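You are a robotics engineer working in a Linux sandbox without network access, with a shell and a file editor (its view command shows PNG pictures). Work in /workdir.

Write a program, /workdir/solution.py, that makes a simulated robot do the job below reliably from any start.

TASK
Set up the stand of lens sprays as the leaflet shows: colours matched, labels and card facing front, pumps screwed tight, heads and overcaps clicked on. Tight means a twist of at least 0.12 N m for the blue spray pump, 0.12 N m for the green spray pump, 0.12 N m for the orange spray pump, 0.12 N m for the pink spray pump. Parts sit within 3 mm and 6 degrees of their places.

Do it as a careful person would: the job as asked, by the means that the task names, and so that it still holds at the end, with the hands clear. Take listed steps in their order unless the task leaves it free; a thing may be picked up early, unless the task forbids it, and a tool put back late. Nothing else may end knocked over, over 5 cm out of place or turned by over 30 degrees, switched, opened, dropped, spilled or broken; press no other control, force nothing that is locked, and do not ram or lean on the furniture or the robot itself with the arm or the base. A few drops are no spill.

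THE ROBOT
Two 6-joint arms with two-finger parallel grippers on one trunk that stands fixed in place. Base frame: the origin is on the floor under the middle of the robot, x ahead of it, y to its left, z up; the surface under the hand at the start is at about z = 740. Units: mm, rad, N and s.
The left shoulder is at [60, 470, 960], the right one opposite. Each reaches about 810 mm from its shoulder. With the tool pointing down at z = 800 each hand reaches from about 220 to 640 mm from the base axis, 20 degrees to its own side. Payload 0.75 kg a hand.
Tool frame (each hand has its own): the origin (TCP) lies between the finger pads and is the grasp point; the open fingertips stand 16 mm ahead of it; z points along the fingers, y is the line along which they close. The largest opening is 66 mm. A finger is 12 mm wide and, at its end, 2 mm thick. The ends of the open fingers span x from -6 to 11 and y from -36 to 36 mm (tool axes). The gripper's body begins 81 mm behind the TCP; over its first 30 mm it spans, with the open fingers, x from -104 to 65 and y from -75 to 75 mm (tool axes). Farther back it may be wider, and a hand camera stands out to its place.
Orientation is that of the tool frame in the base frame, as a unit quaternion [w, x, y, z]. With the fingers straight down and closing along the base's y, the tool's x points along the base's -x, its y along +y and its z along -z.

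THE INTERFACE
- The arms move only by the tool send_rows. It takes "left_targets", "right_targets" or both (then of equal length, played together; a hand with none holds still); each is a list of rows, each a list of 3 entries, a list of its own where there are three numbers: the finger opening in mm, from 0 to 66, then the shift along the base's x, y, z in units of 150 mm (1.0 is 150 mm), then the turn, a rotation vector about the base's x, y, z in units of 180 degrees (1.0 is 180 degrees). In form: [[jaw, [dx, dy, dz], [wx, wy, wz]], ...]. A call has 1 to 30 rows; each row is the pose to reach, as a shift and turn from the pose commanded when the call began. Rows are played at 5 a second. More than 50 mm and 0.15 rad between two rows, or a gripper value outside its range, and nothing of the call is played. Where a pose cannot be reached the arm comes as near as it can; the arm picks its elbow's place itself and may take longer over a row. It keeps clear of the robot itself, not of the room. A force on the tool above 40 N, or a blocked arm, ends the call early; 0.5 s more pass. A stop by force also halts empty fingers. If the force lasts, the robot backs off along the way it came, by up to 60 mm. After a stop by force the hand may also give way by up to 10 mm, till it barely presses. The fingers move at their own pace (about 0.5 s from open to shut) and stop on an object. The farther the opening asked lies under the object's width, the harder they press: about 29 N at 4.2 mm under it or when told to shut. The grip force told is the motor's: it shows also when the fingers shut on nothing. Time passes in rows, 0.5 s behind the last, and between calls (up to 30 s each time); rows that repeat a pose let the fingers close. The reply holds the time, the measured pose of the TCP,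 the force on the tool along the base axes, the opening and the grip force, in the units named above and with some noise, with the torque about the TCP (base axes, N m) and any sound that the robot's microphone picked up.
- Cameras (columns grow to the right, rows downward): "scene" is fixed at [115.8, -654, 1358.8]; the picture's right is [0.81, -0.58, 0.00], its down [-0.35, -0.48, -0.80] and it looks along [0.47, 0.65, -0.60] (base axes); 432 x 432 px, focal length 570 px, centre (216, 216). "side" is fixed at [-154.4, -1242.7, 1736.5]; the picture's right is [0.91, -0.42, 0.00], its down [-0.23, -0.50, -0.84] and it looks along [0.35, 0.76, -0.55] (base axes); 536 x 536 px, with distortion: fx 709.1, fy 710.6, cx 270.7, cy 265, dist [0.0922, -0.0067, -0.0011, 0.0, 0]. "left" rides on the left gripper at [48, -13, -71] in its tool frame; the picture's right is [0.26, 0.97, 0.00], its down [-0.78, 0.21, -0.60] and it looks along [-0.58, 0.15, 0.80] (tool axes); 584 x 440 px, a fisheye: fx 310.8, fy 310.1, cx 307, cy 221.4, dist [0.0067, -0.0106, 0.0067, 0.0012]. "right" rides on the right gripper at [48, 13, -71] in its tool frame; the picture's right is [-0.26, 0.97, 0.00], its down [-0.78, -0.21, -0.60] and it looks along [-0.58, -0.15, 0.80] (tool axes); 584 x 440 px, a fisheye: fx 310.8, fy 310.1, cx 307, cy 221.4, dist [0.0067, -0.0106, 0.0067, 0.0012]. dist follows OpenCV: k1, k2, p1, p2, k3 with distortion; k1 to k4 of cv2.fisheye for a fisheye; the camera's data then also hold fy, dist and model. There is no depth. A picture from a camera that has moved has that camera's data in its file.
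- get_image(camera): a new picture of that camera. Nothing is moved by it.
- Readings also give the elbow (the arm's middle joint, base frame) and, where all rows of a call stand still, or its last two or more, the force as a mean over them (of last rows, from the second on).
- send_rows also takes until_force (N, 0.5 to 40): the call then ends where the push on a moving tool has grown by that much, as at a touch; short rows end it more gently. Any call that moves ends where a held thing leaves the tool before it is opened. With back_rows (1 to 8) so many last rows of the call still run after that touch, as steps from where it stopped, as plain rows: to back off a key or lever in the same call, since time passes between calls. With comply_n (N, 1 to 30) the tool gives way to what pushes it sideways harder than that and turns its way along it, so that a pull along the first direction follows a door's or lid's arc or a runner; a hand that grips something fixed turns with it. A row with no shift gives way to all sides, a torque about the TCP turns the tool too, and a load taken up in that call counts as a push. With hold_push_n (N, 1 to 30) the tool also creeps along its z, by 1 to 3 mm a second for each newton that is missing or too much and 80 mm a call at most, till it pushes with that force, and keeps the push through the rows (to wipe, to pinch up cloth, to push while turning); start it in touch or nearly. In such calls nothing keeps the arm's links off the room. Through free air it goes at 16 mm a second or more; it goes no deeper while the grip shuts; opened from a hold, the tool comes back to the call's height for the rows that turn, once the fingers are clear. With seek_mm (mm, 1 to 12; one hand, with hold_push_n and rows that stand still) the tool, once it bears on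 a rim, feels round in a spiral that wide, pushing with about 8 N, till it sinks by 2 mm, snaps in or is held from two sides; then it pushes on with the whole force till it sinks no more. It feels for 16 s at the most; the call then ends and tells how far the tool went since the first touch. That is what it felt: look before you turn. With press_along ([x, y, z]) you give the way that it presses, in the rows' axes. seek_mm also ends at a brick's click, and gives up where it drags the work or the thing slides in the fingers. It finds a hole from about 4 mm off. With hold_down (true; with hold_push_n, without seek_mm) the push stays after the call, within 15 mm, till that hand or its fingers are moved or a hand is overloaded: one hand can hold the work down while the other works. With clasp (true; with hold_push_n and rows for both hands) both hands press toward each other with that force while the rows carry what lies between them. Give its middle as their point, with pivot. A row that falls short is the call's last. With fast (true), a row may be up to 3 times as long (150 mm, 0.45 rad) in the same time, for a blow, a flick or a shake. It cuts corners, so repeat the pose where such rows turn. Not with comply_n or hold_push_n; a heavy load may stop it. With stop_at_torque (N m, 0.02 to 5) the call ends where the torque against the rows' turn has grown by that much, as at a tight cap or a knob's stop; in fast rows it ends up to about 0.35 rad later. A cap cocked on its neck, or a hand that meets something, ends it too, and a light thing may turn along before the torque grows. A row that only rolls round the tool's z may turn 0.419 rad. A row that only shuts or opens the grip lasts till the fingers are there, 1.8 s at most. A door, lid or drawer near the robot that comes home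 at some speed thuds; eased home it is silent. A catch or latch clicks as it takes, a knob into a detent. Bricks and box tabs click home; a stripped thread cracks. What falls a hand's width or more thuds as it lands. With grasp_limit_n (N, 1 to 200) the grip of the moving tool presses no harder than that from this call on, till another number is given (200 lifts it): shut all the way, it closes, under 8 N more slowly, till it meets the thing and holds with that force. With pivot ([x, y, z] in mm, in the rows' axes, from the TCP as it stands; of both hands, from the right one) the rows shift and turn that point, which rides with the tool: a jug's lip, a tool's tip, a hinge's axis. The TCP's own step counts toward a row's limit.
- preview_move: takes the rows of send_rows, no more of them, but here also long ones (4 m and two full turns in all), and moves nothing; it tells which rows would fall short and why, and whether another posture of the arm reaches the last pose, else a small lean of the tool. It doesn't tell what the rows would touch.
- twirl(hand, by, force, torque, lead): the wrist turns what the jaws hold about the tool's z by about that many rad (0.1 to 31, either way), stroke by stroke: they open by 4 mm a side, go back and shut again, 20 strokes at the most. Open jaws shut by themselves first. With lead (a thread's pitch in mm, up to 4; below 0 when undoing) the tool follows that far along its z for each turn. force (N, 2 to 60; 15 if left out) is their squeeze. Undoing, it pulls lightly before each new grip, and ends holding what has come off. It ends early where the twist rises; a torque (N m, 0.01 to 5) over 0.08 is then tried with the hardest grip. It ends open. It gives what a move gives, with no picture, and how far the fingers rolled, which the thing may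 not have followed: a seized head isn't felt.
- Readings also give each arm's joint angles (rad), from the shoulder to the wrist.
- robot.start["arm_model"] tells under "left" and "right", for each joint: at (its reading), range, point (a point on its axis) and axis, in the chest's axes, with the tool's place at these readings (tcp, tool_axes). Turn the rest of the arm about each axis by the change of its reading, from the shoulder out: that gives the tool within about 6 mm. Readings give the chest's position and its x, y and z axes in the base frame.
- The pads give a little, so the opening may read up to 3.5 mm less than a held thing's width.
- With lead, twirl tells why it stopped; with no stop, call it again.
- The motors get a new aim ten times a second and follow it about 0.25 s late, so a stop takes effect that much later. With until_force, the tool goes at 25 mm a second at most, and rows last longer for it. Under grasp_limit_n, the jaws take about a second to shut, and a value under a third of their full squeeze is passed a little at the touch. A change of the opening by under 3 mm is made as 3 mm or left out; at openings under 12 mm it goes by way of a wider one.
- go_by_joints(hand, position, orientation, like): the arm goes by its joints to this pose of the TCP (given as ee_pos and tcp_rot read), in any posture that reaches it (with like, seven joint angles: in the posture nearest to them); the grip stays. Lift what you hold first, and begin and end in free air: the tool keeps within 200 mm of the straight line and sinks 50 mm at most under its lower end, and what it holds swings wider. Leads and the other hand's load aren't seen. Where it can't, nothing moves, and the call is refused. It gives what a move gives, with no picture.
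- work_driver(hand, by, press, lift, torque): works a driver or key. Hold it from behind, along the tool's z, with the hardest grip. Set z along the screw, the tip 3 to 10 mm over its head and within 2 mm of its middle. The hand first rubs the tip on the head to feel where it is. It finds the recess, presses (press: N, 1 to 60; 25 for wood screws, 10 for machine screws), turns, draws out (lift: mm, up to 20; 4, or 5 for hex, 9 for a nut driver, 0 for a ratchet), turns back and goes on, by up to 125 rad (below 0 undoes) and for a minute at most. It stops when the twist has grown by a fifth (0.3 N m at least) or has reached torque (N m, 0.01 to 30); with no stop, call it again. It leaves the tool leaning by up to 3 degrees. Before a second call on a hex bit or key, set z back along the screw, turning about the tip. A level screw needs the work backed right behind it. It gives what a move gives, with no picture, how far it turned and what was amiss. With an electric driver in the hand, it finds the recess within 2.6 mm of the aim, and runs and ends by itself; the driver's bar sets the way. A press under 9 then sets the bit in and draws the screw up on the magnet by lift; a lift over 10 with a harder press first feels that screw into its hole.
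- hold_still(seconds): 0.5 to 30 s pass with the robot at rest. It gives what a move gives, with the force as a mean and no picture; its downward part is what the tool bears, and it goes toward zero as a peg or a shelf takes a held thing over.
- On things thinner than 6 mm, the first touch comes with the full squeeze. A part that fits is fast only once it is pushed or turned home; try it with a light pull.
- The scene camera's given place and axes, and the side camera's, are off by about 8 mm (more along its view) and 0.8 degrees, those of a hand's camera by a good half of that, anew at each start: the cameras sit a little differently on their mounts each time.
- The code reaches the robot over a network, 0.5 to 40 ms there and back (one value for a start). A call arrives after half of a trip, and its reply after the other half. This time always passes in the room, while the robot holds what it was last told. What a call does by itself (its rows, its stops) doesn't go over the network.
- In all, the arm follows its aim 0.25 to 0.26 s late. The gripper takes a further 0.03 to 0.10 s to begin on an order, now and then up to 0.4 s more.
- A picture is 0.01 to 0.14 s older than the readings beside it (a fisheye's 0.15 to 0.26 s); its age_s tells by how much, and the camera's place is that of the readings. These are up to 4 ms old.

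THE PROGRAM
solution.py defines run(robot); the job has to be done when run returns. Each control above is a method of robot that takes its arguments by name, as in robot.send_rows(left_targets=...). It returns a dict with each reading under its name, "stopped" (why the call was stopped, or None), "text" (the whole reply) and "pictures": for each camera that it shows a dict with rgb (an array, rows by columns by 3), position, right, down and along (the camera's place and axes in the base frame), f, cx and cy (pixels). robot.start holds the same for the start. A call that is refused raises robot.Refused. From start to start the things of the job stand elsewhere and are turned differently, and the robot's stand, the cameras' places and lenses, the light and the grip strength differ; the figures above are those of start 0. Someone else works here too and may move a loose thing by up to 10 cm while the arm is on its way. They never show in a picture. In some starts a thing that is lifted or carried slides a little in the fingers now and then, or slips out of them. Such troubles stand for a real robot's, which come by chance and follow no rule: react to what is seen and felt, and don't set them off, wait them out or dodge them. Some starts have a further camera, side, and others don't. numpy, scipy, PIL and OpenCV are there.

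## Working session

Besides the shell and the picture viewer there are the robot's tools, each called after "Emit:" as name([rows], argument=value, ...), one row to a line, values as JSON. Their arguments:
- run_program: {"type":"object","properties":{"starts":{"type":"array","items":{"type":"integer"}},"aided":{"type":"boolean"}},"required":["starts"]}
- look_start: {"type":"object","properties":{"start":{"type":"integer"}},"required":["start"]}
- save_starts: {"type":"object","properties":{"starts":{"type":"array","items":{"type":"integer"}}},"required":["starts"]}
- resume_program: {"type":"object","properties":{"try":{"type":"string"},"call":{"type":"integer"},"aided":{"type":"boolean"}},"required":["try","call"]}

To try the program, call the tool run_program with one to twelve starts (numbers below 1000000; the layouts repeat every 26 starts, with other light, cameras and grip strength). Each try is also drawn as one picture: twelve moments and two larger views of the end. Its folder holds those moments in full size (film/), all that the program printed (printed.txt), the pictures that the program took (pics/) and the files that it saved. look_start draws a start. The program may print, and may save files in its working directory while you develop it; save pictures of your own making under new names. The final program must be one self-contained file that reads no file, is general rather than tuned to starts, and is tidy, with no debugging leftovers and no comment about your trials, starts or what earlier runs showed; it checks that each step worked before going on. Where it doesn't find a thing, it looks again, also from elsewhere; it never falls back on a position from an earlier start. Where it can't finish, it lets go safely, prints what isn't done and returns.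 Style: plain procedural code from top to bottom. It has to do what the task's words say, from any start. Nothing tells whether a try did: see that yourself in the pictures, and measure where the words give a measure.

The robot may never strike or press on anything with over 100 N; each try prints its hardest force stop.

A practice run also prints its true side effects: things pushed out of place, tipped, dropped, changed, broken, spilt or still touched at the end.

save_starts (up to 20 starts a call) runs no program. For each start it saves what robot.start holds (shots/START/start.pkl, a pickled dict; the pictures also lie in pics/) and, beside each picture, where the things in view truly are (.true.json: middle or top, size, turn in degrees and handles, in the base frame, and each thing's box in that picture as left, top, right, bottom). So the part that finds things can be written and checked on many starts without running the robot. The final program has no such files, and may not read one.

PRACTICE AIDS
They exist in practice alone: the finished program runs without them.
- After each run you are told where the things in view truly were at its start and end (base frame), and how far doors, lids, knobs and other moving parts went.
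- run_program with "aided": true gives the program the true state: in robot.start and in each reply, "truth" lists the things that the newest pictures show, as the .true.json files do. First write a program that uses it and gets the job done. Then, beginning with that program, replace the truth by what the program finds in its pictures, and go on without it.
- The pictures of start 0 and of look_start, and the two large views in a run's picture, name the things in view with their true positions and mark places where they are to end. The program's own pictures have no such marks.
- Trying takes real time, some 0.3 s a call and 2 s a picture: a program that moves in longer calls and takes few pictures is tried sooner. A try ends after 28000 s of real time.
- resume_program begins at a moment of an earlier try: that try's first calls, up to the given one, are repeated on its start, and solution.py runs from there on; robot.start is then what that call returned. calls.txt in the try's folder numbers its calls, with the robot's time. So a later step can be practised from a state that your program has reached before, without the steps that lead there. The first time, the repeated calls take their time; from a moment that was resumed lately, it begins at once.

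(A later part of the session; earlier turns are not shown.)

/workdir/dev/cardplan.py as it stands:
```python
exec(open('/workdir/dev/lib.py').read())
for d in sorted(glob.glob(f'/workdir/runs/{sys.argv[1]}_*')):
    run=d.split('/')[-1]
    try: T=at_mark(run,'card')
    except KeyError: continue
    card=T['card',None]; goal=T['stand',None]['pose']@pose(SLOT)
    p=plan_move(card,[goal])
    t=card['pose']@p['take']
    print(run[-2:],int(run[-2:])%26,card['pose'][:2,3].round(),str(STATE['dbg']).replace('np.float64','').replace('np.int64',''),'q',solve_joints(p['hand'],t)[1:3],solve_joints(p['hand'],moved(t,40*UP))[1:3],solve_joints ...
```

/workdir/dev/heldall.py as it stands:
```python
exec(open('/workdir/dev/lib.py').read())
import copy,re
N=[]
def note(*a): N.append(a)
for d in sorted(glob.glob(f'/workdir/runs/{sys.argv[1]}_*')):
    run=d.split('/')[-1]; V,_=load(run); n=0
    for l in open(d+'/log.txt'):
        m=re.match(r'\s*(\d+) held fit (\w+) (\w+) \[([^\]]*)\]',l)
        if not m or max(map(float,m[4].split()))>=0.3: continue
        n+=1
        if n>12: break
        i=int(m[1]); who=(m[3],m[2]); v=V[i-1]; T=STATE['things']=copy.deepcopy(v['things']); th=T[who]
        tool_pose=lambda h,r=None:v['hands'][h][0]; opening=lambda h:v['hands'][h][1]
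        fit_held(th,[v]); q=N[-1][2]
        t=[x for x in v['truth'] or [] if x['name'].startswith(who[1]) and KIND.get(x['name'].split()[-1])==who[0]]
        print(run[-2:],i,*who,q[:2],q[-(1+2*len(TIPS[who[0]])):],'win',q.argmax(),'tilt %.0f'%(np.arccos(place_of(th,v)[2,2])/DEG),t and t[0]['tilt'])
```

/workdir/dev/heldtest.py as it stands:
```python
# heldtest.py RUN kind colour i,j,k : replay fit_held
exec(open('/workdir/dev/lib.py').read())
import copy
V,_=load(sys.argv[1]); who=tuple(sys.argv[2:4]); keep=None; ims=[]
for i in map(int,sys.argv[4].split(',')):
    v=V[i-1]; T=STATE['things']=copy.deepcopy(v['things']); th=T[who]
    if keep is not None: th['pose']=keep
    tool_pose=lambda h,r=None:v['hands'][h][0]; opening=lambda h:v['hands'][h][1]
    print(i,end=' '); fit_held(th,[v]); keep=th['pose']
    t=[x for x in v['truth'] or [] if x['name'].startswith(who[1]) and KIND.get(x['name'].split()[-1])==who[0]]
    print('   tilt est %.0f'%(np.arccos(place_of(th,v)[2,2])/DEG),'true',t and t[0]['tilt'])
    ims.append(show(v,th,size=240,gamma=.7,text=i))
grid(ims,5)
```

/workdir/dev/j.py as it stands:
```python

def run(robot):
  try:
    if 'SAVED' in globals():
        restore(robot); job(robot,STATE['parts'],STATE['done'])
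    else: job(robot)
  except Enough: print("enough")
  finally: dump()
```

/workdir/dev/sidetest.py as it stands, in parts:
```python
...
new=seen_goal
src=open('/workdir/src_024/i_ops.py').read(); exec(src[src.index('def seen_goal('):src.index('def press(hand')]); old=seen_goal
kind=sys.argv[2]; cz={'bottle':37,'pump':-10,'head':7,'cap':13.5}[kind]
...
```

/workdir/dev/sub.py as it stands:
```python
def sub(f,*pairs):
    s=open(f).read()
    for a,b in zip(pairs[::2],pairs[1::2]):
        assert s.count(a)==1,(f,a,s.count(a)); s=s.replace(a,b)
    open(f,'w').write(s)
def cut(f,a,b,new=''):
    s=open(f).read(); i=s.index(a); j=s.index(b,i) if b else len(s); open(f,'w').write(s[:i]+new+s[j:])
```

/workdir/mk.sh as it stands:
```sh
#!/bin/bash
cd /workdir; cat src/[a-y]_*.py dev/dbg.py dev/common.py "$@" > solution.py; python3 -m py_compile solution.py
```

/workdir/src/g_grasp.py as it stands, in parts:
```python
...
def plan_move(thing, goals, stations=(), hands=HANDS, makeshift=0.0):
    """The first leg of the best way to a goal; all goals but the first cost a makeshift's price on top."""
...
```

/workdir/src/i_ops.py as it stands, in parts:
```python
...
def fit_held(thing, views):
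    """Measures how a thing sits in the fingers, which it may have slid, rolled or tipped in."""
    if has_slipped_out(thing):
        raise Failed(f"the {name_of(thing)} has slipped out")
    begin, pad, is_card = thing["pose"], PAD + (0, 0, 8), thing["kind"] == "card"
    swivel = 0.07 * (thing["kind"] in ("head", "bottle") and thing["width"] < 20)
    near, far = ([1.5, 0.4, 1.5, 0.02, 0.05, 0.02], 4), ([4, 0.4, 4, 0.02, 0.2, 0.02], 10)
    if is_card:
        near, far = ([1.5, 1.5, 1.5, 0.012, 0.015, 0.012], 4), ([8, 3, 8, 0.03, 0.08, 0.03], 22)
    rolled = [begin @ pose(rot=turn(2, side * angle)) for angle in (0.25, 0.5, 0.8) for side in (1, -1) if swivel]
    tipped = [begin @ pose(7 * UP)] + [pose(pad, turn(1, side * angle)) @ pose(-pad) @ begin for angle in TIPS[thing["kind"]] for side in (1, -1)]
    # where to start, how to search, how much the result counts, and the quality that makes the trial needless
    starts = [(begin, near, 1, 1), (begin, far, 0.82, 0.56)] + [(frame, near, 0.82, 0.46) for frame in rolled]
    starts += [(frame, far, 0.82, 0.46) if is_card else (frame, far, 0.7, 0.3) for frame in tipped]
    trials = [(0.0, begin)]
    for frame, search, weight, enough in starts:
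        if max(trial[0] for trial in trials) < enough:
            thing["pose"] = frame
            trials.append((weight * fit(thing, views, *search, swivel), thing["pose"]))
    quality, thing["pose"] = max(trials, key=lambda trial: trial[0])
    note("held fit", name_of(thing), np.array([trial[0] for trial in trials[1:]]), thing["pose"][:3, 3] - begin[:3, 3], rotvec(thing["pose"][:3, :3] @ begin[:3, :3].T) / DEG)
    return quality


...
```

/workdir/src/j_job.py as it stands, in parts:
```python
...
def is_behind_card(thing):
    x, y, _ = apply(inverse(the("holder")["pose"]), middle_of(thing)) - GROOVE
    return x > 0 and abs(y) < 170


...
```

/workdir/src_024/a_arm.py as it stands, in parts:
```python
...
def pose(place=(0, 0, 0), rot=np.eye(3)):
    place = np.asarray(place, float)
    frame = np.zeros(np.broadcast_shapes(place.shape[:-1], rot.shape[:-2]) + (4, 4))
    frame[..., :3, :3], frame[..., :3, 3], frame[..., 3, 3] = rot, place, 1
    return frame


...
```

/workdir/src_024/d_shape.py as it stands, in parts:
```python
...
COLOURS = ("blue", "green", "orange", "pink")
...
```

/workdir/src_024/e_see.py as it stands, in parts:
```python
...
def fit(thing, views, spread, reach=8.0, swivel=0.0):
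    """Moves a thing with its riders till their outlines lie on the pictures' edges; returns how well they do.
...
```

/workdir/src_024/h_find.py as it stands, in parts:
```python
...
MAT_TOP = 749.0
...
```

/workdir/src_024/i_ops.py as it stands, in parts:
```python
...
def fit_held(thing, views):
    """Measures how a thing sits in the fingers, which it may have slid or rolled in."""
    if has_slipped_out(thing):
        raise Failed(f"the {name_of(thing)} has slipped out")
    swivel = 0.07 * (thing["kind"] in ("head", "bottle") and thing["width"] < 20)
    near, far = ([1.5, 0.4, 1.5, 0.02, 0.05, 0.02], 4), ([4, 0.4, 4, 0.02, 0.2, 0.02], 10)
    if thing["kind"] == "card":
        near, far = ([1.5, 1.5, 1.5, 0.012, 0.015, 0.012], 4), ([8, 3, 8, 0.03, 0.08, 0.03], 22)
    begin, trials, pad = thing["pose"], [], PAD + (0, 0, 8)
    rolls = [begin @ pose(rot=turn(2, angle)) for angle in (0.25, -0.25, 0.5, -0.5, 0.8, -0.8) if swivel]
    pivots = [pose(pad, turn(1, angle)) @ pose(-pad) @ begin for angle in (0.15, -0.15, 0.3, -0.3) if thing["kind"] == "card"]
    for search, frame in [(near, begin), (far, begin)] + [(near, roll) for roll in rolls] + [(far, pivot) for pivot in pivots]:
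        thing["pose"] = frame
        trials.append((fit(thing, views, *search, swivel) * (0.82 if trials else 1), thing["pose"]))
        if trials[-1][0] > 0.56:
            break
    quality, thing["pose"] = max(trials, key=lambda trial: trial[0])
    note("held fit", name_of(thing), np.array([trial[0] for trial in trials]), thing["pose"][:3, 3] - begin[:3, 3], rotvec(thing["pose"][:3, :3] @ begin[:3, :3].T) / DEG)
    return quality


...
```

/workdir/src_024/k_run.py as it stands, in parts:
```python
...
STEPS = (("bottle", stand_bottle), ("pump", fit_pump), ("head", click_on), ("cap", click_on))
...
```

View /tmp/m.png

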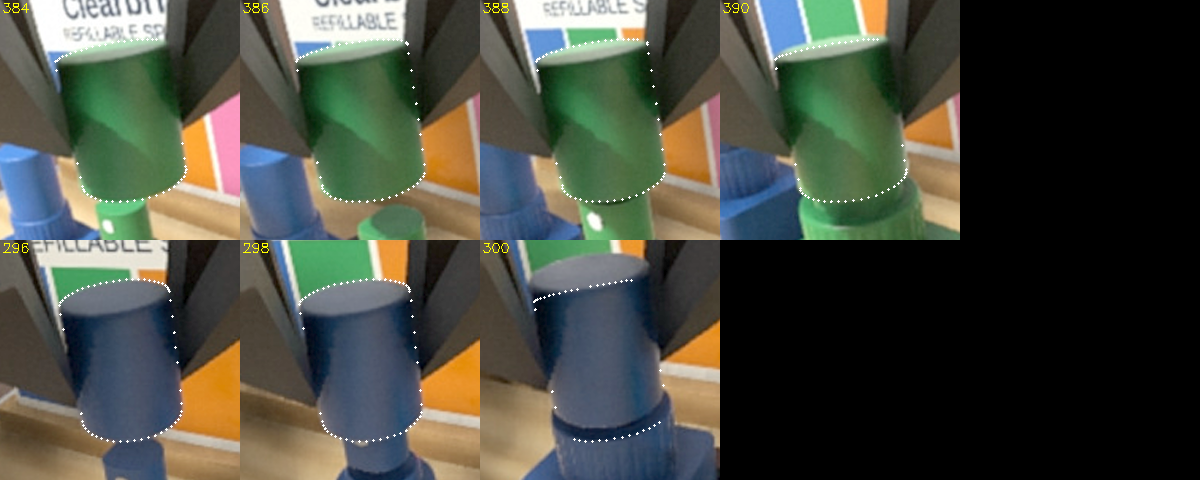

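```bash
cd /workdir/src && python3 - <<'EOF'
exec(open('/workdir/dev/sub.py').read())
cut('i_ops.py','    # where to start, how','    note("held fit"','''    # where to start, how to search, by how much the result has to be better, and the quality that makes the trial needless
    starts = [(begin, far, 0.12, 0.5)] + [(frame, near, 0.12, 0.46) for frame in rolled]
    starts += [(frame, far, 0.12, 0.46) if is_card else (frame, far, 0.2, 0.3) for frame in tipped]
    trials = [(fit(thing, views, *near, swivel), 0.0, thing["pose"])]
    for frame, search, margin, enough in starts:
        if max(trial[0] - trial[1] for trial in trials) < enough:
            thing["pose"] = frame
            trials.append((fit(thing, views, *search, swivel), margin, thing["pose"]))
    quality, _, thing["pose"] = max(trials, key=lambda trial: trial[0] - trial[1])
''')
sub('i_ops.py','for trial in trials[1:]]), thing','for trial in trials]), thing')
EOF
cd ..; python3 dev/heldall.py 024 | grep -v "win 0 tilt [0-2] [0-2\[]"; python3 dev/heldtest.py 024_start41 head orange 307,309,312,315,317
python3 - <<'EOF'
s=open('/workdir/dev/cardplan.py').read()
s=s.replace("p=plan_move(card,[goal])\n","p=plan_move(card,[goal]) or plan_move(card,[pose((420, 0, MAT_TOP + 145), T['stand',None]['pose'][:3, :3])]); goal=p['goal']\n")
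open('/workdir/dev/cardplan.py','w').write(s)
EOF
python3 dev/cardplan.py 024
```

```text
32 390 cap green [0.27 0.28] [0.27 0.28 0.5 ] win 2 tilt 3 1
35 307 cap blue [0.23 0.22] [0.22 0.15 0.3 ] win 4 tilt 1 2
35 376 cap pink [0.3 0.3] [0.3  0.24 0.31] win 4 tilt 2 []
36 322 cap blue [0.22 0.26] [0.24 0.25 0.23] win 1 tilt 1 1
36 359 cap orange [0.29 0.29] [0.3  0.23 0.31] win 4 tilt 1 0
36 404 cap pink [0.27 0.37] [0.12 0.26 0.25] win 1 tilt 1 []
38 300 cap blue [0.26 0.33] [0.26 0.26 0.21] win 1 tilt 0 1
41 309 head orange [0.22 0.19] [0.39 0.18 0.2 ] win 8 tilt 0 9
41 312 head orange [0.12 0.11] [0.07 0.06 0.5 ] win 8 tilt 4 7
41 315 head orange [0.06 0.14] [0.26 0.13 0.11] win 8 tilt 0 8
41 317 head orange [0.24 0.24] [0.09 0.11 0.52] win 8 tilt 6 8
41 319 head orange [0.2 0.2] [0.45 0.18 0.23] win 8 tilt 5 7
41 394 cap blue [0.29 0.31] [0.25 0.31 0.34] win 4 tilt 1 2
41 505 cap pink [0.25 0.25] [0.26 0.18 0.26] win 4 tilt 2 []
44 285 head blue [0.28 0.28] [0.27 0.28 0.25] win 1 tilt 2 1
44 290 head blue [0.27 0.28] [0.16 0.21 0.2 ] win 1 tilt 0 0
46 383 cap green [0.27 0.21] [0.26 0.26 0.32] win 4 tilt 1 1
47 373 cap blue [0.29 0.27] [0.28 0.28 0.29] win 4 tilt 1 2
47 375 cap blue [0.27 0.28] [0.28 0.14 0.27] win 2 tilt 0 1
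49 350 cap blue [0.22 0.32] [0.21 0.28 0.24] win 1 tilt 0 1
51 144 bottle pink [0.1  0.16] [0.1  0.16 0.17 0.37 0.15 0.65] win 5 tilt 42 42
51 146 bottle pink [0.2  0.19] [0.2  0.19 0.21 0.67] win 3 tilt 32 32
51 148 bottle pink [0.19 0.17] [0.19 0.17 0.2  0.66] win 3 tilt 32 32
51 150 bottle pink [0.24 0.21] [0.24 0.21 0.15 0.33 0.14 0.54] win 5 tilt 41 41
51 152 bottle pink [0.27 0.18] [0.24 0.19 0.18 0.43 0.17 0.49 0.09] win 7 tilt 49 48
51 154 bottle pink [0.23 0.19] [0.19 0.16 0.17 0.2  0.47 0.09 0.66] win 7 tilt 48 48
51 156 bottle pink [0.24 0.15] [0.15 0.16 0.17 0.15 0.46 0.11 0.66] win 7 tilt 48 49
51 158 bottle pink [0.25 0.27] [0.27 0.17 0.17 0.14 0.45 0.12 0.64] win 7 tilt 48 48
51 160 bottle pink [0.29 0.29] [0.18 0.21 0.2  0.33 0.12 0.4  0.08] win 7 tilt 1 49
51 162 bottle pink [0.24 0.23] [0.23 0.26 0.25 0.19 0.48 0.11 0.56] win 7 tilt 47 46
51 164 bottle pink [0.28 0.28] [0.28 0.26 0.18 0.16 0.45 0.11 0.51] win 7 tilt 52 50
51 166 bottle pink [0.23 0.23] [0.23 0.22 0.21 0.21 0.33 0.12 0.63] win 7 tilt 52 53
307 held fit orange head [0.5] [-0.02  0.   -0.22] [-0.09 -0.32 -0.08]
   tilt est 1 true 1
309 held fit orange head [0.22 0.19 0.22 0.08 0.12 0.1  0.13 0.11 0.39 0.18 0.19] [ 0.77 -0.25 -0.38] [-2.3   0.44 -3.39]
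   tilt est 0 true 9
312 held fit orange head [0.12 0.12 0.08 0.08 0.18 0.06 0.07 0.06 0.5 ] [-6.33  0.23 -9.85] [-0.58 -4.2  -1.95]
   tilt est 4 true 7
315 held fit orange head [0.47 0.47] [-0.44  0.16  0.1 ] [-0.5  -0.08 -1.95]
   tilt est 6 true 8
317 held fit orange head [0.56] [ 0.01  0.18 -0.29] [ 1.1  -0.3   0.67]
   tilt est 7 true 8
26 0 [641. 178.] ([('left', (0), [([-83.0, 34.0], '', 3.5), ([-91.0, 30.0], '', 1.3)])], -4) q [0.91 0.88] [0.88 0.81] [0.94 0.85]
32 6 [700. 119.] ([('left', (102), [([-72.0, 33.0], '', 35.1), ([-92.0, 35.0], '', 3.7)])], -14) q [1.06 0.6 ] [1.05 0.49] [0.25 1.55]
35 9 [585. 191.] ([('left', (0), [([-86.0, 60.0], '', 1.2), ([-91.0, 60.0], '', 1.5)])], 0) q [0.75 1.  ] [0.73 0.91] [0.86 0.77]
36 10 [596. 126.] ([('left', (0), [([-85.0, 30.0], '', 3.0), ([-93.0, 30.0], '', 1.4)])], -4) q [0.83 1.11] [0.77 1.07] [0.95 0.84]
38 12 [643.  71.] ([('left', (102), [([-86.0, 25.0], '', 8.0), ([-92.0, 25.0], '', 6.0)])], -4) q [1.01 0.81] [0.96 0.76] [1.02 0.75]
41 15 [697.  75.] ([('left', (102), [([-70.0, 33.0], '', 39.3), ([-90.0, 35.0], '', 3.7)])], -16) q [1.07 0.61] [1.05 0.51] [0.22 1.59]
44 18 [644. 130.] ([('left', (102), [([-88.0, 35.0], '', 6.3), ([-93.0, 30.0], '', 4.5)])], 0) q [0.95 0.78] [0.92 0.69] [0.93 0.88]
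45 19 [698. 135.] ([('left', (102), [([-75.0, 29.0], '', 35.3), ([-89.0, 30.0], '', 10.6)])], -12) q [1.07 0.64] [1.04 0.56] [1.08 0.59]
46 20 [651. 233.] ([('left', (0), [([-83.0, 34.0], '', 3.5), ([-91.0, 30.0], '', 0.6)])], -4) q [0.91 0.88] [0.87 0.81] [0.86 1.  ]
47 21 [593.  89.] ([('left', (60), [([-86.0, 44.0], '', 3.4), ([-89.0, 40.0], '', 2.6)])], 0) q [0.79 1.  ] [0.76 0.93] [0.85 0.93]
49 23 [593. 130.] ([('left', (0), [([-83.0, 33.0], '', 2.9), ([-91.0, 30.0], '', 0.8)])], -4) q [0.78 1.15] [0.73 1.1 ] [0.9  0.95]
51 25 [643.  77.] ([('left', (102), [([-85.0, 25.0], '', 7.5), ([-92.0, 25.0], '', 5.4)])], -4) q [0.98 0.86] [0.93 0.82] [0.99 0.81]
```

```bash
cd /workdir && cat > dev/stopc.py <<'EOF'
STOP=None; MOST=8; STEPS=STEPS[:1]
def ONLY(parts): return [c for c in COLOURS if is_behind_card(parts['bottle',c])]
EOF
./mk.sh dev/stopc.py dev/j.py && python3 dev/names.py; cat dev/cs.py
```

```text
unused {'total'} in colour_match
UNDEFINED ['SAVED'] in restore
unused globals ['aided_world', 'run', 'time']
import sys,glob,re
for run in sys.argv[1:]:
  for d in sorted(glob.glob(f'/workdir/runs/{run}*')):
    o=[]
    for l in open(d+'/log.txt'):
        f=lambda s:[float(x) for x in s.split()]
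        if m:=re.search(r'^ *(\d+) PLAN card (.*)',l): o.append('\n '+m[1]+' '+re.sub(r"[\[\]\(\)',]|\.0\b",'',m[2])+':')
        elif m:=re.search(r'^ *(\d+) MARK card_over',l): o.append('\n   '+m[1]+'>')
        elif m:=re.search(r' corner \[(.*?)\] \[(.*?)\]',l): v=f(m[1]); o.append('%.0f,%.0f,%.0f'%tuple(v))
        elif m:=re.search(r' (SINK|LEVEL|SWEEP|DOWNC|ENDS) ?(.*)',l): o.append(m[1][:2]+m[2])
        elif m:=re.search(r'MISS card (\S+) \[(.*?)\]',l): o.append('END %s %s'%(m[1],m[2]))
        elif '>>>> card' in l: o.append('!!'+l[10:40].strip())
    print(d.split('t')[-1],' '.join(o).replace('-0,','0,'))
```

Emit:
run_program(starts=[58,66,67,71,64,65,68,69,74,76,52,70], aided=true)

```text
start 58: the program ran to its end; ended at 182 s after 123 calls; force stops 0; side effects: none; picture: runs/025_start58/film.png
truly, at the start (base frame, mm): blue atomiser bottle middle [420.0, -92.0, 786.0], turned -8.0 degrees; green atomiser bottle middle [473.0, -8.0, 786.0], turned -103.0 degrees; orange atomiser bottle middle [606.0, 230.0, 786.0], turned 61.0 degrees; pink atomiser bottle middle [511.0, 246.0, 786.0], turned -59.0 degrees; header card middle [690.0, 130.0, 835.0], turned -90.0 degrees; blue spray pump middle [688.0, -165.0, 795.0], turned -90.0 degrees; blue spray head middle [549.0, -298.0, 756.0], turned 155.0 degrees; blue overcap middle [481.0, -237.0, 760.0], turned -4.0 degrees; green spray pump middle [688.0, -285.0, 795.0], turned -90.0 degrees; green spray head middle [603.0, -285.0, 756.0], turned -90.0 degrees; green overcap middle [435.0, -232.0, 760.0], turned -156.0 degrees; orange spray pump middle [688.0, -105.0, 795.0], turned -90.0 degrees; orange spray head middle [543.0, -220.0, 756.0], turned -90.0 degrees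; orange overcap middle [483.0, -285.0, 762.0], turned -90.0 degrees; pink spray pump middle [688.0, -225.0, 795.0], turned -90.0 degrees; pink spray head middle [603.0, -220.0, 756.0], turned -90.0 degrees
truly, at the end (base frame, mm): blue atomiser bottle middle [420.0, -92.0, 786.0], turned -8.0 degrees; green atomiser bottle middle [473.0, -8.0, 786.0], turned -103.0 degrees; orange atomiser bottle middle [606.0, 230.0, 786.0], turned 60.0 degrees; pink atomiser bottle middle [511.0, 246.0, 786.0], turned -59.0 degrees; header card middle [604.0, -30.0, 844.0], turned -90.0 degrees; blue spray pump middle [688.0, -165.0, 795.0], turned -90.0 degrees; blue spray head middle [549.0, -298.0, 756.0], turned 155.0 degrees; blue overcap middle [481.0, -235.0, 760.0], turned 86.0 degrees; green spray pump middle [688.0, -285.0, 795.0], turned -90.0 degrees; green spray head middle [603.0, -285.0, 756.0], turned -90.0 degrees; green overcap middle [434.0, -230.0, 760.0], turned 114.0 degrees; orange spray pump middle [688.0, -105.0, 795.0], turned -90.0 degrees; orange spray head middle [543.0, -220.0, 756.0], turned -90.0 degrees; orange overcap middle [483.0, -285.0, 762.0], turned -90.0 degrees; pink spray pump middle [688.0, -225.0, 795.0], turned -90.0 degrees; pink spray head middle [603.0, -220.0, 756.0], turned -90.0 degrees
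Not done: blue bottle, green bottle, orange bottle, pink bottle

start 66: the program ran to its end; ended at 269 s after 203 calls; force stops 0; side effects: none; picture: runs/025_start66/film.png
truly, at the start (base frame, mm): blue atomiser bottle middle [462.0, 157.0, 786.0], turned 57.0 degrees; green atomiser bottle middle [600.0, 256.0, 786.0], turned 157.0 degrees; orange atomiser bottle middle [551.0, 188.0, 786.0], turned 159.0 degrees; pink atomiser bottle middle [402.0, 26.0, 786.0], turned -95.0 degrees; header card middle [690.0, 130.0, 835.0], turned -90.0 degrees; blue spray pump middle [688.0, -165.0, 795.0], turned -90.0 degrees; blue spray head middle [551.0, -275.0, 756.0], turned -91.0 degrees; blue overcap middle [483.0, -220.0, 762.0], turned -90.0 degrees; green spray pump middle [688.0, -285.0, 795.0], turned -90.0 degrees; green spray head middle [618.0, -265.0, 756.0], turned -144.0 degrees; green overcap middle [423.0, -220.0, 762.0], turned -90.0 degrees; orange spray pump middle [688.0, -105.0, 795.0], turned -90.0 degrees; orange spray head middle [556.0, -209.0, 756.0], turned -135.0 degrees; orange overcap middle [483.0, -285.0, 762.0], turned -90.0 degrees; pink spray pump middle [688.0, -225.0, 795.0], turned -90.0 degrees; pink spray head middle [603.0, -220.0, 756.0], turned -90.0 degrees
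truly, at the end (base frame, mm): blue atomiser bottle middle [462.0, 157.0, 786.0], turned 57.0 degrees; green atomiser bottle middle [600.0, 256.0, 786.0], turned 157.0 degrees; orange atomiser bottle middle [551.0, 188.0, 786.0], turned 159.0 degrees; pink atomiser bottle middle [402.0, 26.0, 786.0], turned -95.0 degrees; header card middle [604.0, -30.0, 844.0], turned -90.0 degrees; blue spray pump middle [688.0, -165.0, 795.0], turned -90.0 degrees; blue spray head middle [551.0, -275.0, 756.0], turned -91.0 degrees; blue overcap middle [483.0, -220.0, 762.0], turned -90.0 degrees; green spray pump middle [688.0, -285.0, 795.0], turned -90.0 degrees; green spray head middle [618.0, -265.0, 756.0], turned -144.0 degrees; green overcap middle [423.0, -220.0, 762.0], turned -90.0 degrees; orange spray pump middle [688.0, -105.0, 795.0], turned -90.0 degrees; orange spray head middle [556.0, -209.0, 756.0], turned -135.0 degrees; orange overcap middle [483.0, -285.0, 762.0], turned -90.0 degrees; pink spray pump middle [688.0, -225.0, 795.0], turned -90.0 degrees; pink spray head middle [603.0, -220.0, 756.0], turned -90.0 degrees
card: its corner has left the slot
Not done: blue bottle, green bottle, orange bottle, pink bottle

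start 67: the program ran to its end; ended at 229 s after 126 calls; force stops 0; side effects: none; picture: runs/025_start67/film.png
truly, at the start (base frame, mm): blue atomiser bottle middle [468.0, 144.0, 786.0], turned -173.0 degrees; green atomiser bottle middle [489.0, -92.0, 786.0], turned -110.0 degrees; orange atomiser bottle middle [387.0, -52.0, 786.0], turned -94.0 degrees; pink atomiser bottle middle [481.0, -20.0, 786.0], turned 65.0 degrees; header card middle [690.0, 80.0, 835.0], turned -90.0 degrees; blue spray pump middle [688.0, -215.0, 795.0], turned -90.0 degrees; blue spray head middle [542.0, -353.0, 756.0], turned 20.0 degrees; blue overcap middle [469.0, -270.0, 760.0], turned -161.0 degrees; green spray pump middle [688.0, -335.0, 795.0], turned -90.0 degrees; green spray head middle [587.0, -347.0, 756.0], turned 170.0 degrees; green overcap middle [407.0, -271.0, 760.0], turned -55.0 degrees; orange spray pump middle [688.0, -155.0, 795.0], turned -90.0 degrees; orange spray head middle [543.0, -270.0, 756.0], turned -90.0 degrees; orange overcap middle [483.0, -335.0, 762.0], turned -90.0 degrees; pink spray pump middle [688.0, -275.0, 795.0], turned -90.0 degrees; pink spray head middle [584.0, -263.0, 756.0], turned -4.0 degrees
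truly, at the end (base frame, mm): blue atomiser bottle middle [468.0, 144.0, 786.0], turned -173.0 degrees; green atomiser bottle middle [489.0, -92.0, 786.0], turned -110.0 degrees; orange atomiser bottle middle [387.0, -52.0, 786.0], turned -94.0 degrees; pink atomiser bottle middle [481.0, -20.0, 786.0], turned 65.0 degrees; header card middle [673.0, 178.0, 767.0], turned -83.0 degrees; blue spray pump middle [688.0, -215.0, 795.0], turned -90.0 degrees; blue spray head middle [542.0, -353.0, 756.0], turned 19.0 degrees; blue overcap middle [469.0, -270.0, 760.0], turned 138.0 degrees; green spray pump middle [688.0, -335.0, 795.0], turned -90.0 degrees; green spray head middle [587.0, -347.0, 756.0], turned 170.0 degrees; green overcap middle [407.0, -271.0, 760.0], turned -21.0 degrees; orange spray pump middle [688.0, -155.0, 795.0], turned -90.0 degrees; orange spray head middle [543.0, -270.0, 756.0], turned -90.0 degrees; orange overcap middle [483.0, -335.0, 762.0], turned -90.0 degrees; pink spray pump middle [688.0, -275.0, 795.0], turned -90.0 degrees; pink spray head middle [584.0, -263.0, 756.0], turned -4.0 degrees
card: the left arm was stopped: stopped in row 3 (left hand): the held thing left the tool; the commanded pose is now the measured one
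card: the card is not found
card: the card is not found
card: the card is not found
Not done: blue bottle, green bottle, orange bottle, pink bottle, card

start 71: the program ran to its end; ended at 301 s after 223 calls; force stops 0; side effects: none; picture: runs/025_start71/film.png
truly, at the start (base frame, mm): blue atomiser bottle middle [475.0, 158.0, 786.0], turned -158.0 degrees; green atomiser bottle middle [539.0, 194.0, 786.0], turned -101.0 degrees; orange atomiser bottle middle [400.0, 45.0, 786.0], turned -60.0 degrees; pink atomiser bottle middle [436.0, -44.0, 786.0], turned -57.0 degrees; header card middle [690.0, 130.0, 835.0], turned -90.0 degrees; blue spray pump middle [688.0, -165.0, 795.0], turned -90.0 degrees; blue spray head middle [543.0, -285.0, 756.0], turned -90.0 degrees; blue overcap middle [483.0, -220.0, 762.0], turned -90.0 degrees; green spray pump middle [688.0, -285.0, 795.0], turned -90.0 degrees; green spray head middle [603.0, -285.0, 756.0], turned -90.0 degrees; green overcap middle [423.0, -220.0, 762.0], turned -90.0 degrees; orange spray pump middle [688.0, -105.0, 795.0], turned -90.0 degrees; orange spray head middle [543.0, -220.0, 756.0], turned -90.0 degrees; orange overcap middle [483.0, -285.0, 762.0], turned -90.0 degrees; pink spray pump middle [688.0, -225.0, 795.0], turned -90.0 degrees; pink spray head middle [586.0, -216.0, 756.0], turned 56.0 degrees
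truly, at the end (base frame, mm): blue atomiser bottle middle [475.0, 158.0, 786.0], turned -158.0 degrees; green atomiser bottle middle [539.0, 194.0, 786.0], turned -102.0 degrees; orange atomiser bottle middle [400.0, 45.0, 786.0], turned -60.0 degrees; pink atomiser bottle middle [436.0, -44.0, 786.0], turned -57.0 degrees; header card middle [602.0, -30.0, 844.0], turned -90.0 degrees; blue spray pump middle [688.0, -165.0, 795.0], turned -90.0 degrees; blue spray head middle [543.0, -285.0, 756.0], turned -90.0 degrees; blue overcap middle [483.0, -220.0, 762.0], turned -90.0 degrees; green spray pump middle [688.0, -285.0, 795.0], turned -90.0 degrees; green spray head middle [603.0, -285.0, 756.0], turned -90.0 degrees; green overcap middle [423.0, -220.0, 762.0], turned -90.0 degrees; orange spray pump middle [688.0, -105.0, 795.0], turned -90.0 degrees; orange spray head middle [543.0, -220.0, 756.0], turned -90.0 degrees; orange overcap middle [483.0, -285.0, 762.0], turned -90.0 degrees; pink spray pump middle [688.0, -225.0, 795.0], turned -90.0 degrees; pink spray head middle [586.0, -216.0, 756.0], turned 56.0 degrees
card: its corner has left the slot
card: the left arm cannot reach along its way
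Not done: blue bottle, green bottle, orange bottle, pink bottle

start 64: the program ran to its end; ended at 177 s after 118 calls; force stops 0; side effects: none; picture: runs/025_start64/film.png
truly, at the start (base frame, mm): blue atomiser bottle middle [372.0, -72.0, 786.0], turned 179.0 degrees; green atomiser bottle middle [581.0, 177.0, 786.0], turned 175.0 degrees; orange atomiser bottle middle [397.0, -151.0, 786.0], turned 174.0 degrees; pink atomiser bottle middle [357.0, 36.0, 786.0], turned 4.0 degrees; header card middle [640.0, 80.0, 835.0], turned -90.0 degrees; blue spray pump middle [638.0, -215.0, 795.0], turned -90.0 degrees; blue spray head middle [493.0, -335.0, 756.0], turned -90.0 degrees; blue overcap middle [433.0, -270.0, 762.0], turned -90.0 degrees; green spray pump middle [638.0, -335.0, 795.0], turned -90.0 degrees; green spray head middle [553.0, -335.0, 756.0], turned -90.0 degrees; green overcap middle [373.0, -270.0, 762.0], turned -90.0 degrees; orange spray pump middle [638.0, -155.0, 795.0], turned -90.0 degrees; orange spray head middle [487.0, -256.0, 756.0], turned -102.0 degrees; orange overcap middle [433.0, -335.0, 762.0], turned -90.0 degrees; pink spray pump middle [638.0, -275.0, 795.0], turned -90.0 degrees; pink spray head middle [553.0, -270.0, 756.0], turned -90.0 degrees
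truly, at the end (base frame, mm): blue atomiser bottle middle [372.0, -72.0, 786.0], turned 179.0 degrees; green atomiser bottle middle [581.0, 177.0, 786.0], turned 175.0 degrees; orange atomiser bottle middle [397.0, -151.0, 786.0], turned 174.0 degrees; pink atomiser bottle middle [357.0, 36.0, 786.0], turned 4.0 degrees; header card middle [554.0, -80.0, 844.0], turned -90.0 degrees; blue spray pump middle [638.0, -215.0, 795.0], turned -90.0 degrees; blue spray head middle [493.0, -335.0, 756.0], turned -90.0 degrees; blue overcap middle [433.0, -270.0, 762.0], turned -90.0 degrees; green spray pump middle [638.0, -335.0, 795.0], turned -90.0 degrees; green spray head middle [553.0, -335.0, 756.0], turned -90.0 degrees; green overcap middle [373.0, -270.0, 762.0], turned -90.0 degrees; orange spray pump middle [638.0, -155.0, 795.0], turned -90.0 degrees; orange spray head middle [487.0, -256.0, 756.0], turned -102.0 degrees; orange overcap middle [433.0, -335.0, 762.0], turned -90.0 degrees; pink spray pump middle [638.0, -275.0, 795.0], turned -90.0 degrees; pink spray head middle [553.0, -270.0, 756.0], turned -90.0 degrees
Not done: blue bottle, green bottle, orange bottle, pink bottle

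start 65: the program ran to its end; ended at 165 s after 114 calls; force stops 0; side effects: none; picture: runs/025_start65/film.png
truly, at the start (base frame, mm): blue atomiser bottle middle [299.0, 286.0, 786.0], turned -143.0 degrees; green atomiser bottle middle [392.0, 344.0, 786.0], turned 158.0 degrees; orange atomiser bottle middle [436.0, 279.0, 786.0], turned -8.0 degrees; pink atomiser bottle middle [390.0, 109.0, 786.0], turned 9.0 degrees; header card middle [590.0, 230.0, 835.0], turned -90.0 degrees; blue spray pump middle [588.0, -65.0, 795.0], turned -90.0 degrees; blue spray head middle [443.0, -185.0, 756.0], turned -90.0 degrees; blue overcap middle [374.0, -103.0, 760.0], turned 51.0 degrees; green spray pump middle [588.0, -185.0, 795.0], turned -90.0 degrees; green spray head middle [503.0, -185.0, 756.0], turned -90.0 degrees; green overcap middle [323.0, -120.0, 762.0], turned -90.0 degrees; orange spray pump middle [588.0, -5.0, 795.0], turned -90.0 degrees; orange spray head middle [443.0, -120.0, 756.0], turned -90.0 degrees; orange overcap middle [371.0, -199.0, 760.0], turned 80.0 degrees; pink spray pump middle [588.0, -125.0, 795.0], turned -90.0 degrees; pink spray head middle [503.0, -120.0, 756.0], turned -90.0 degrees
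truly, at the end (base frame, mm): blue atomiser bottle middle [299.0, 286.0, 786.0], turned -143.0 degrees; green atomiser bottle middle [392.0, 344.0, 786.0], turned 158.0 degrees; orange atomiser bottle middle [436.0, 279.0, 786.0], turned -8.0 degrees; pink atomiser bottle middle [390.0, 109.0, 786.0], turned 9.0 degrees; header card middle [506.0, 70.0, 844.0], turned -90.0 degrees; blue spray pump middle [588.0, -65.0, 795.0], turned -90.0 degrees; blue spray head middle [443.0, -185.0, 756.0], turned -90.0 degrees; blue overcap middle [375.0, -104.0, 760.0], turned -39.0 degrees; green spray pump middle [588.0, -185.0, 795.0], turned -90.0 degrees; green spray head middle [503.0, -185.0, 756.0], turned -90.0 degrees; green overcap middle [323.0, -120.0, 762.0], turned -90.0 degrees; orange spray pump middle [588.0, -5.0, 795.0], turned -90.0 degrees; orange spray head middle [443.0, -120.0, 756.0], turned -90.0 degrees; orange overcap middle [373.0, -199.0, 760.0], turned -10.0 degrees; pink spray pump middle [588.0, -125.0, 795.0], turned -90.0 degrees; pink spray head middle [503.0, -120.0, 756.0], turned -90.0 degrees
Not done: blue bottle, green bottle, orange bottle, pink bottle

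start 68: the program ran to its end; ended at 162 s after 117 calls; force stops 0; side effects: none; picture: runs/025_start68/film.png
truly, at the start (base frame, mm): blue atomiser bottle middle [428.0, 356.0, 786.0], turned -96.0 degrees; green atomiser bottle middle [308.0, 226.0, 786.0], turned 118.0 degrees; orange atomiser bottle middle [433.0, 291.0, 786.0], turned -28.0 degrees; pink atomiser bottle middle [390.0, 103.0, 786.0], turned -54.0 degrees; header card middle [590.0, 230.0, 835.0], turned -90.0 degrees; blue spray pump middle [588.0, -65.0, 795.0], turned -90.0 degrees; blue spray head middle [426.0, -177.0, 756.0], turned 147.0 degrees; blue overcap middle [387.0, -105.0, 760.0], turned 158.0 degrees; green spray pump middle [588.0, -185.0, 795.0], turned -90.0 degrees; green spray head middle [487.0, -177.0, 756.0], turned 144.0 degrees; green overcap middle [306.0, -121.0, 760.0], turned -106.0 degrees; orange spray pump middle [588.0, -5.0, 795.0], turned -90.0 degrees; orange spray head middle [443.0, -120.0, 756.0], turned -90.0 degrees; orange overcap middle [383.0, -185.0, 762.0], turned -90.0 degrees; pink spray pump middle [588.0, -125.0, 795.0], turned -90.0 degrees; pink spray head middle [503.0, -120.0, 756.0], turned -90.0 degrees
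truly, at the end (base frame, mm): blue atomiser bottle middle [428.0, 356.0, 786.0], turned -96.0 degrees; green atomiser bottle middle [308.0, 226.0, 786.0], turned 118.0 degrees; orange atomiser bottle middle [433.0, 291.0, 786.0], turned -28.0 degrees; pink atomiser bottle middle [390.0, 103.0, 786.0], turned -54.0 degrees; header card middle [506.0, 70.0, 844.0], turned -90.0 degrees; blue spray pump middle [588.0, -65.0, 795.0], turned -90.0 degrees; blue spray head middle [426.0, -177.0, 756.0], turned 147.0 degrees; blue overcap middle [388.0, -103.0, 760.0], turned 68.0 degrees; green spray pump middle [588.0, -185.0, 795.0], turned -90.0 degrees; green spray head middle [487.0, -177.0, 756.0], turned 144.0 degrees; green overcap middle [304.0, -120.0, 760.0], turned 164.0 degrees; orange spray pump middle [588.0, -5.0, 795.0], turned -90.0 degrees; orange spray head middle [443.0, -120.0, 756.0], turned -90.0 degrees; orange overcap middle [383.0, -185.0, 762.0], turned -90.0 degrees; pink spray pump middle [588.0, -125.0, 795.0], turned -90.0 degrees; pink spray head middle [503.0, -120.0, 756.0], turned -90.0 degrees
Not done: blue bottle, green bottle, orange bottle, pink bottle

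start 69: the program ran to its end; ended at 168 s after 115 calls; force stops 0; side effects: none; picture: runs/025_start69/film.png
truly, at the start (base frame, mm): blue atomiser bottle middle [298.0, 97.0, 786.0], turned 71.0 degrees; green atomiser bottle middle [299.0, 357.0, 786.0], turned 71.0 degrees; orange atomiser bottle middle [412.0, 310.0, 786.0], turned 25.0 degrees; pink atomiser bottle middle [491.0, 335.0, 786.0], turned -118.0 degrees; header card middle [590.0, 230.0, 835.0], turned -90.0 degrees; blue spray pump middle [588.0, -65.0, 795.0], turned -90.0 degrees; blue spray head middle [435.0, -203.0, 756.0], turned -40.0 degrees; blue overcap middle [383.0, -120.0, 762.0], turned -90.0 degrees; green spray pump middle [588.0, -185.0, 795.0], turned -90.0 degrees; green spray head middle [503.0, -185.0, 756.0], turned -90.0 degrees; green overcap middle [323.0, -120.0, 762.0], turned -90.0 degrees; orange spray pump middle [588.0, -5.0, 795.0], turned -90.0 degrees; orange spray head middle [443.0, -120.0, 756.0], turned -90.0 degrees; orange overcap middle [383.0, -185.0, 762.0], turned -90.0 degrees; pink spray pump middle [588.0, -125.0, 795.0], turned -90.0 degrees; pink spray head middle [489.0, -117.0, 756.0], turned 139.0 degrees
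truly, at the end (base frame, mm): blue atomiser bottle middle [298.0, 97.0, 786.0], turned 72.0 degrees; green atomiser bottle middle [299.0, 357.0, 786.0], turned 71.0 degrees; orange atomiser bottle middle [412.0, 310.0, 786.0], turned 25.0 degrees; pink atomiser bottle middle [491.0, 335.0, 786.0], turned -118.0 degrees; header card middle [510.0, 66.0, 844.0], turned -91.0 degrees; blue spray pump middle [588.0, -65.0, 795.0], turned -90.0 degrees; blue spray head middle [435.0, -203.0, 756.0], turned -40.0 degrees; blue overcap middle [383.0, -120.0, 762.0], turned -90.0 degrees; green spray pump middle [588.0, -185.0, 795.0], turned -90.0 degrees; green spray head middle [503.0, -185.0, 756.0], turned -90.0 degrees; green overcap middle [323.0, -120.0, 762.0], turned -90.0 degrees; orange spray pump middle [588.0, -5.0, 795.0], turned -90.0 degrees; orange spray head middle [443.0, -120.0, 756.0], turned -90.0 degrees; orange overcap middle [383.0, -185.0, 762.0], turned -90.0 degrees; pink spray pump middle [588.0, -125.0, 795.0], turned -90.0 degrees; pink spray head middle [489.0, -117.0, 756.0], turned 139.0 degrees
Not done: blue bottle, green bottle, orange bottle, pink bottle

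start 74: the program ran to its end; ended at 526 s after 342 calls; force stops 0; side effects: none; picture: runs/025_start74/film.png
truly, at the start (base frame, mm): blue atomiser bottle middle [517.0, 298.0, 786.0], turned -155.0 degrees; green atomiser bottle middle [356.0, 103.0, 786.0], turned -37.0 degrees; orange atomiser bottle middle [675.0, 150.0, 777.0], turned -92.0 degrees; pink atomiser bottle middle [291.0, 74.0, 786.0], turned -39.0 degrees; header card middle [590.0, 180.0, 835.0], turned -90.0 degrees; blue spray pump middle [588.0, -115.0, 795.0], turned -90.0 degrees; blue spray head middle [443.0, -223.0, 756.0], turned 153.0 degrees; blue overcap middle [383.0, -170.0, 762.0], turned -90.0 degrees; green spray pump middle [588.0, -235.0, 795.0], turned -90.0 degrees; green spray head middle [503.0, -235.0, 756.0], turned -90.0 degrees; green overcap middle [323.0, -170.0, 762.0], turned -90.0 degrees; orange spray pump middle [588.0, -55.0, 795.0], turned -90.0 degrees; orange spray head middle [443.0, -170.0, 756.0], turned -90.0 degrees; orange overcap middle [383.0, -235.0, 762.0], turned -90.0 degrees; pink spray pump middle [588.0, -175.0, 795.0], turned -90.0 degrees; pink spray head middle [503.0, -170.0, 756.0], turned -90.0 degrees
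truly, at the end (base frame, mm): blue atomiser bottle middle [516.0, 298.0, 786.0], turned -155.0 degrees; green atomiser bottle middle [356.0, 103.0, 786.0], turned -37.0 degrees; orange atomiser bottle middle [467.0, -13.0, 796.0], turned -91.0 degrees; pink atomiser bottle middle [291.0, 74.0, 786.0], turned -39.0 degrees; header card middle [513.0, 16.0, 844.0], turned -91.0 degrees; blue spray pump middle [588.0, -115.0, 795.0], turned -90.0 degrees; blue spray head middle [443.0, -223.0, 756.0], turned 153.0 degrees; blue overcap middle [383.0, -170.0, 762.0], turned -90.0 degrees; green spray pump middle [588.0, -235.0, 795.0], turned -90.0 degrees; green spray head middle [503.0, -235.0, 756.0], turned -90.0 degrees; green overcap middle [323.0, -170.0, 762.0], turned -90.0 degrees; orange spray pump middle [588.0, -55.0, 795.0], turned -90.0 degrees; orange spray head middle [443.0, -170.0, 756.0], turned -90.0 degrees; orange overcap middle [383.0, -235.0, 762.0], turned -90.0 degrees; pink spray pump middle [588.0, -175.0, 795.0], turned -90.0 degrees; pink spray head middle [503.0, -170.0, 756.0], turned -90.0 degrees
Not done: blue bottle, green bottle, pink bottle

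start 76: the program ran to its end; ended at 161 s after 108 calls; force stops 0; side effects: none; picture: runs/025_start76/film.png
truly, at the start (base frame, mm): blue atomiser bottle middle [354.0, 252.0, 786.0], turned -36.0 degrees; green atomiser bottle middle [491.0, 230.0, 786.0], turned 44.0 degrees; orange atomiser bottle middle [445.0, 306.0, 786.0], turned 35.0 degrees; pink atomiser bottle middle [441.0, 21.0, 786.0], turned -28.0 degrees; header card middle [640.0, 180.0, 835.0], turned -90.0 degrees; blue spray pump middle [638.0, -115.0, 795.0], turned -90.0 degrees; blue spray head middle [493.0, -235.0, 756.0], turned -90.0 degrees; blue overcap middle [450.0, -186.0, 760.0], turned 153.0 degrees; green spray pump middle [638.0, -235.0, 795.0], turned -90.0 degrees; green spray head middle [553.0, -235.0, 756.0], turned -90.0 degrees; green overcap middle [373.0, -170.0, 762.0], turned -90.0 degrees; orange spray pump middle [638.0, -55.0, 795.0], turned -90.0 degrees; orange spray head middle [493.0, -170.0, 756.0], turned -90.0 degrees; orange overcap middle [433.0, -235.0, 762.0], turned -90.0 degrees; pink spray pump middle [638.0, -175.0, 795.0], turned -90.0 degrees; pink spray head middle [553.0, -170.0, 756.0], turned -90.0 degrees
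truly, at the end (base frame, mm): blue atomiser bottle middle [354.0, 252.0, 786.0], turned -36.0 degrees; green atomiser bottle middle [491.0, 230.0, 786.0], turned 44.0 degrees; orange atomiser bottle middle [445.0, 306.0, 786.0], turned 35.0 degrees; pink atomiser bottle middle [441.0, 21.0, 786.0], turned -28.0 degrees; header card middle [556.0, 20.0, 844.0], turned -90.0 degrees; blue spray pump middle [638.0, -115.0, 795.0], turned -90.0 degrees; blue spray head middle [493.0, -235.0, 756.0], turned -90.0 degrees; blue overcap middle [449.0, -188.0, 760.0], turned -117.0 degrees; green spray pump middle [638.0, -235.0, 795.0], turned -90.0 degrees; green spray head middle [553.0, -235.0, 756.0], turned -90.0 degrees; green overcap middle [373.0, -170.0, 762.0], turned -90.0 degrees; orange spray pump middle [638.0, -55.0, 795.0], turned -90.0 degrees; orange spray head middle [493.0, -170.0, 756.0], turned -90.0 degrees; orange overcap middle [433.0, -235.0, 762.0], turned -90.0 degrees; pink spray pump middle [638.0, -175.0, 795.0], turned -90.0 degrees; pink spray head middle [553.0, -170.0, 756.0], turned -90.0 degrees
Not done: blue bottle, green bottle, orange bottle, pink bottle

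start 52: the program ran to its end; ended at 467 s after 363 calls; force stops 0; side effects: none; picture: runs/025_start52/film.png
truly, at the start (base frame, mm): blue atomiser bottle middle [335.0, 100.0, 786.0], turned 75.0 degrees; green atomiser bottle middle [710.0, 152.0, 757.0], turned -60.0 degrees; orange atomiser bottle middle [447.0, 158.0, 786.0], turned -91.0 degrees; pink atomiser bottle middle [473.0, 212.0, 786.0], turned -32.0 degrees; header card middle [640.0, 180.0, 835.0], turned -90.0 degrees; blue spray pump middle [638.0, -115.0, 795.0], turned -90.0 degrees; blue spray head middle [493.0, -235.0, 756.0], turned -90.0 degrees; blue overcap middle [416.0, -180.0, 760.0], turned -122.0 degrees; green spray pump middle [638.0, -235.0, 795.0], turned -90.0 degrees; green spray head middle [553.0, -235.0, 756.0], turned -90.0 degrees; green overcap middle [373.0, -170.0, 762.0], turned -90.0 degrees; orange spray pump middle [638.0, -55.0, 795.0], turned -90.0 degrees; orange spray head middle [504.0, -177.0, 756.0], turned -59.0 degrees; orange overcap middle [433.0, -235.0, 762.0], turned -90.0 degrees; pink spray pump middle [638.0, -175.0, 795.0], turned -90.0 degrees; pink spray head middle [553.0, -170.0, 756.0], turned -90.0 degrees
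truly, at the end (base frame, mm): blue atomiser bottle middle [335.0, 100.0, 786.0], turned 75.0 degrees; green atomiser bottle middle [510.0, 49.0, 796.0], turned -90.0 degrees; orange atomiser bottle middle [447.0, 158.0, 786.0], turned -91.0 degrees; pink atomiser bottle middle [473.0, 212.0, 786.0], turned -32.0 degrees; header card middle [557.0, 19.0, 844.0], turned -90.0 degrees; blue spray pump middle [638.0, -115.0, 795.0], turned -90.0 degrees; blue spray head middle [493.0, -235.0, 756.0], turned -90.0 degrees; blue overcap middle [415.0, -179.0, 760.0], turned 148.0 degrees; green spray pump middle [638.0, -235.0, 795.0], turned -90.0 degrees; green spray head middle [553.0, -235.0, 756.0], turned -90.0 degrees; green overcap middle [373.0, -170.0, 762.0], turned -90.0 degrees; orange spray pump middle [638.0, -55.0, 795.0], turned -90.0 degrees; orange spray head middle [504.0, -177.0, 756.0], turned -59.0 degrees; orange overcap middle [433.0, -235.0, 762.0], turned -90.0 degrees; pink spray pump middle [638.0, -175.0, 795.0], turned -90.0 degrees; pink spray head middle [553.0, -170.0, 756.0], turned -90.0 degrees
Not done: blue bottle, orange bottle, pink bottle

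start 70: the program ran to its end; ended at 551 s after 402 calls; force stops 0; side effects: none; picture: runs/025_start70/film.png
truly, at the start (base frame, mm): blue atomiser bottle middle [434.0, -45.0, 786.0], turned 15.0 degrees; green atomiser bottle middle [719.0, 166.0, 757.0], turned 8.0 degrees; orange atomiser bottle middle [426.0, -129.0, 786.0], turned -88.0 degrees; pink atomiser bottle middle [355.0, 136.0, 786.0], turned -148.0 degrees; header card middle [640.0, 130.0, 835.0], turned -90.0 degrees; blue spray pump middle [638.0, -165.0, 795.0], turned -90.0 degrees; blue spray head middle [493.0, -285.0, 756.0], turned -90.0 degrees; blue overcap middle [444.0, -216.0, 760.0], turned 139.0 degrees; green spray pump middle [638.0, -285.0, 795.0], turned -90.0 degrees; green spray head middle [553.0, -285.0, 756.0], turned -90.0 degrees; green overcap middle [373.0, -220.0, 762.0], turned -90.0 degrees; orange spray pump middle [638.0, -105.0, 795.0], turned -90.0 degrees; orange spray head middle [493.0, -220.0, 756.0], turned -90.0 degrees; orange overcap middle [433.0, -285.0, 762.0], turned -90.0 degrees; pink spray pump middle [638.0, -225.0, 795.0], turned -90.0 degrees; pink spray head middle [573.0, -219.0, 756.0], turned -126.0 degrees
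truly, at the end (base frame, mm): blue atomiser bottle middle [434.0, -45.0, 786.0], turned 15.0 degrees; green atomiser bottle middle [510.0, 1.0, 796.0], turned -90.0 degrees; orange atomiser bottle middle [426.0, -129.0, 786.0], turned -88.0 degrees; pink atomiser bottle middle [355.0, 136.0, 786.0], turned -148.0 degrees; header card middle [556.0, -30.0, 844.0], turned -90.0 degrees; blue spray pump middle [638.0, -165.0, 795.0], turned -90.0 degrees; blue spray head middle [493.0, -285.0, 756.0], turned -90.0 degrees; blue overcap middle [443.0, -217.0, 760.0], turned -131.0 degrees; green spray pump middle [638.0, -285.0, 795.0], turned -90.0 degrees; green spray head middle [553.0, -285.0, 756.0], turned -90.0 degrees; green overcap middle [373.0, -220.0, 762.0], turned -90.0 degrees; orange spray pump middle [638.0, -105.0, 795.0], turned -90.0 degrees; orange spray head middle [493.0, -220.0, 756.0], turned -90.0 degrees; orange overcap middle [433.0, -285.0, 762.0], turned -90.0 degrees; pink spray pump middle [638.0, -225.0, 795.0], turned -90.0 degrees; pink spray head middle [573.0, -219.0, 756.0], turned -126.0 degrees
Not done: blue bottle, orange bottle, pink bottle
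```

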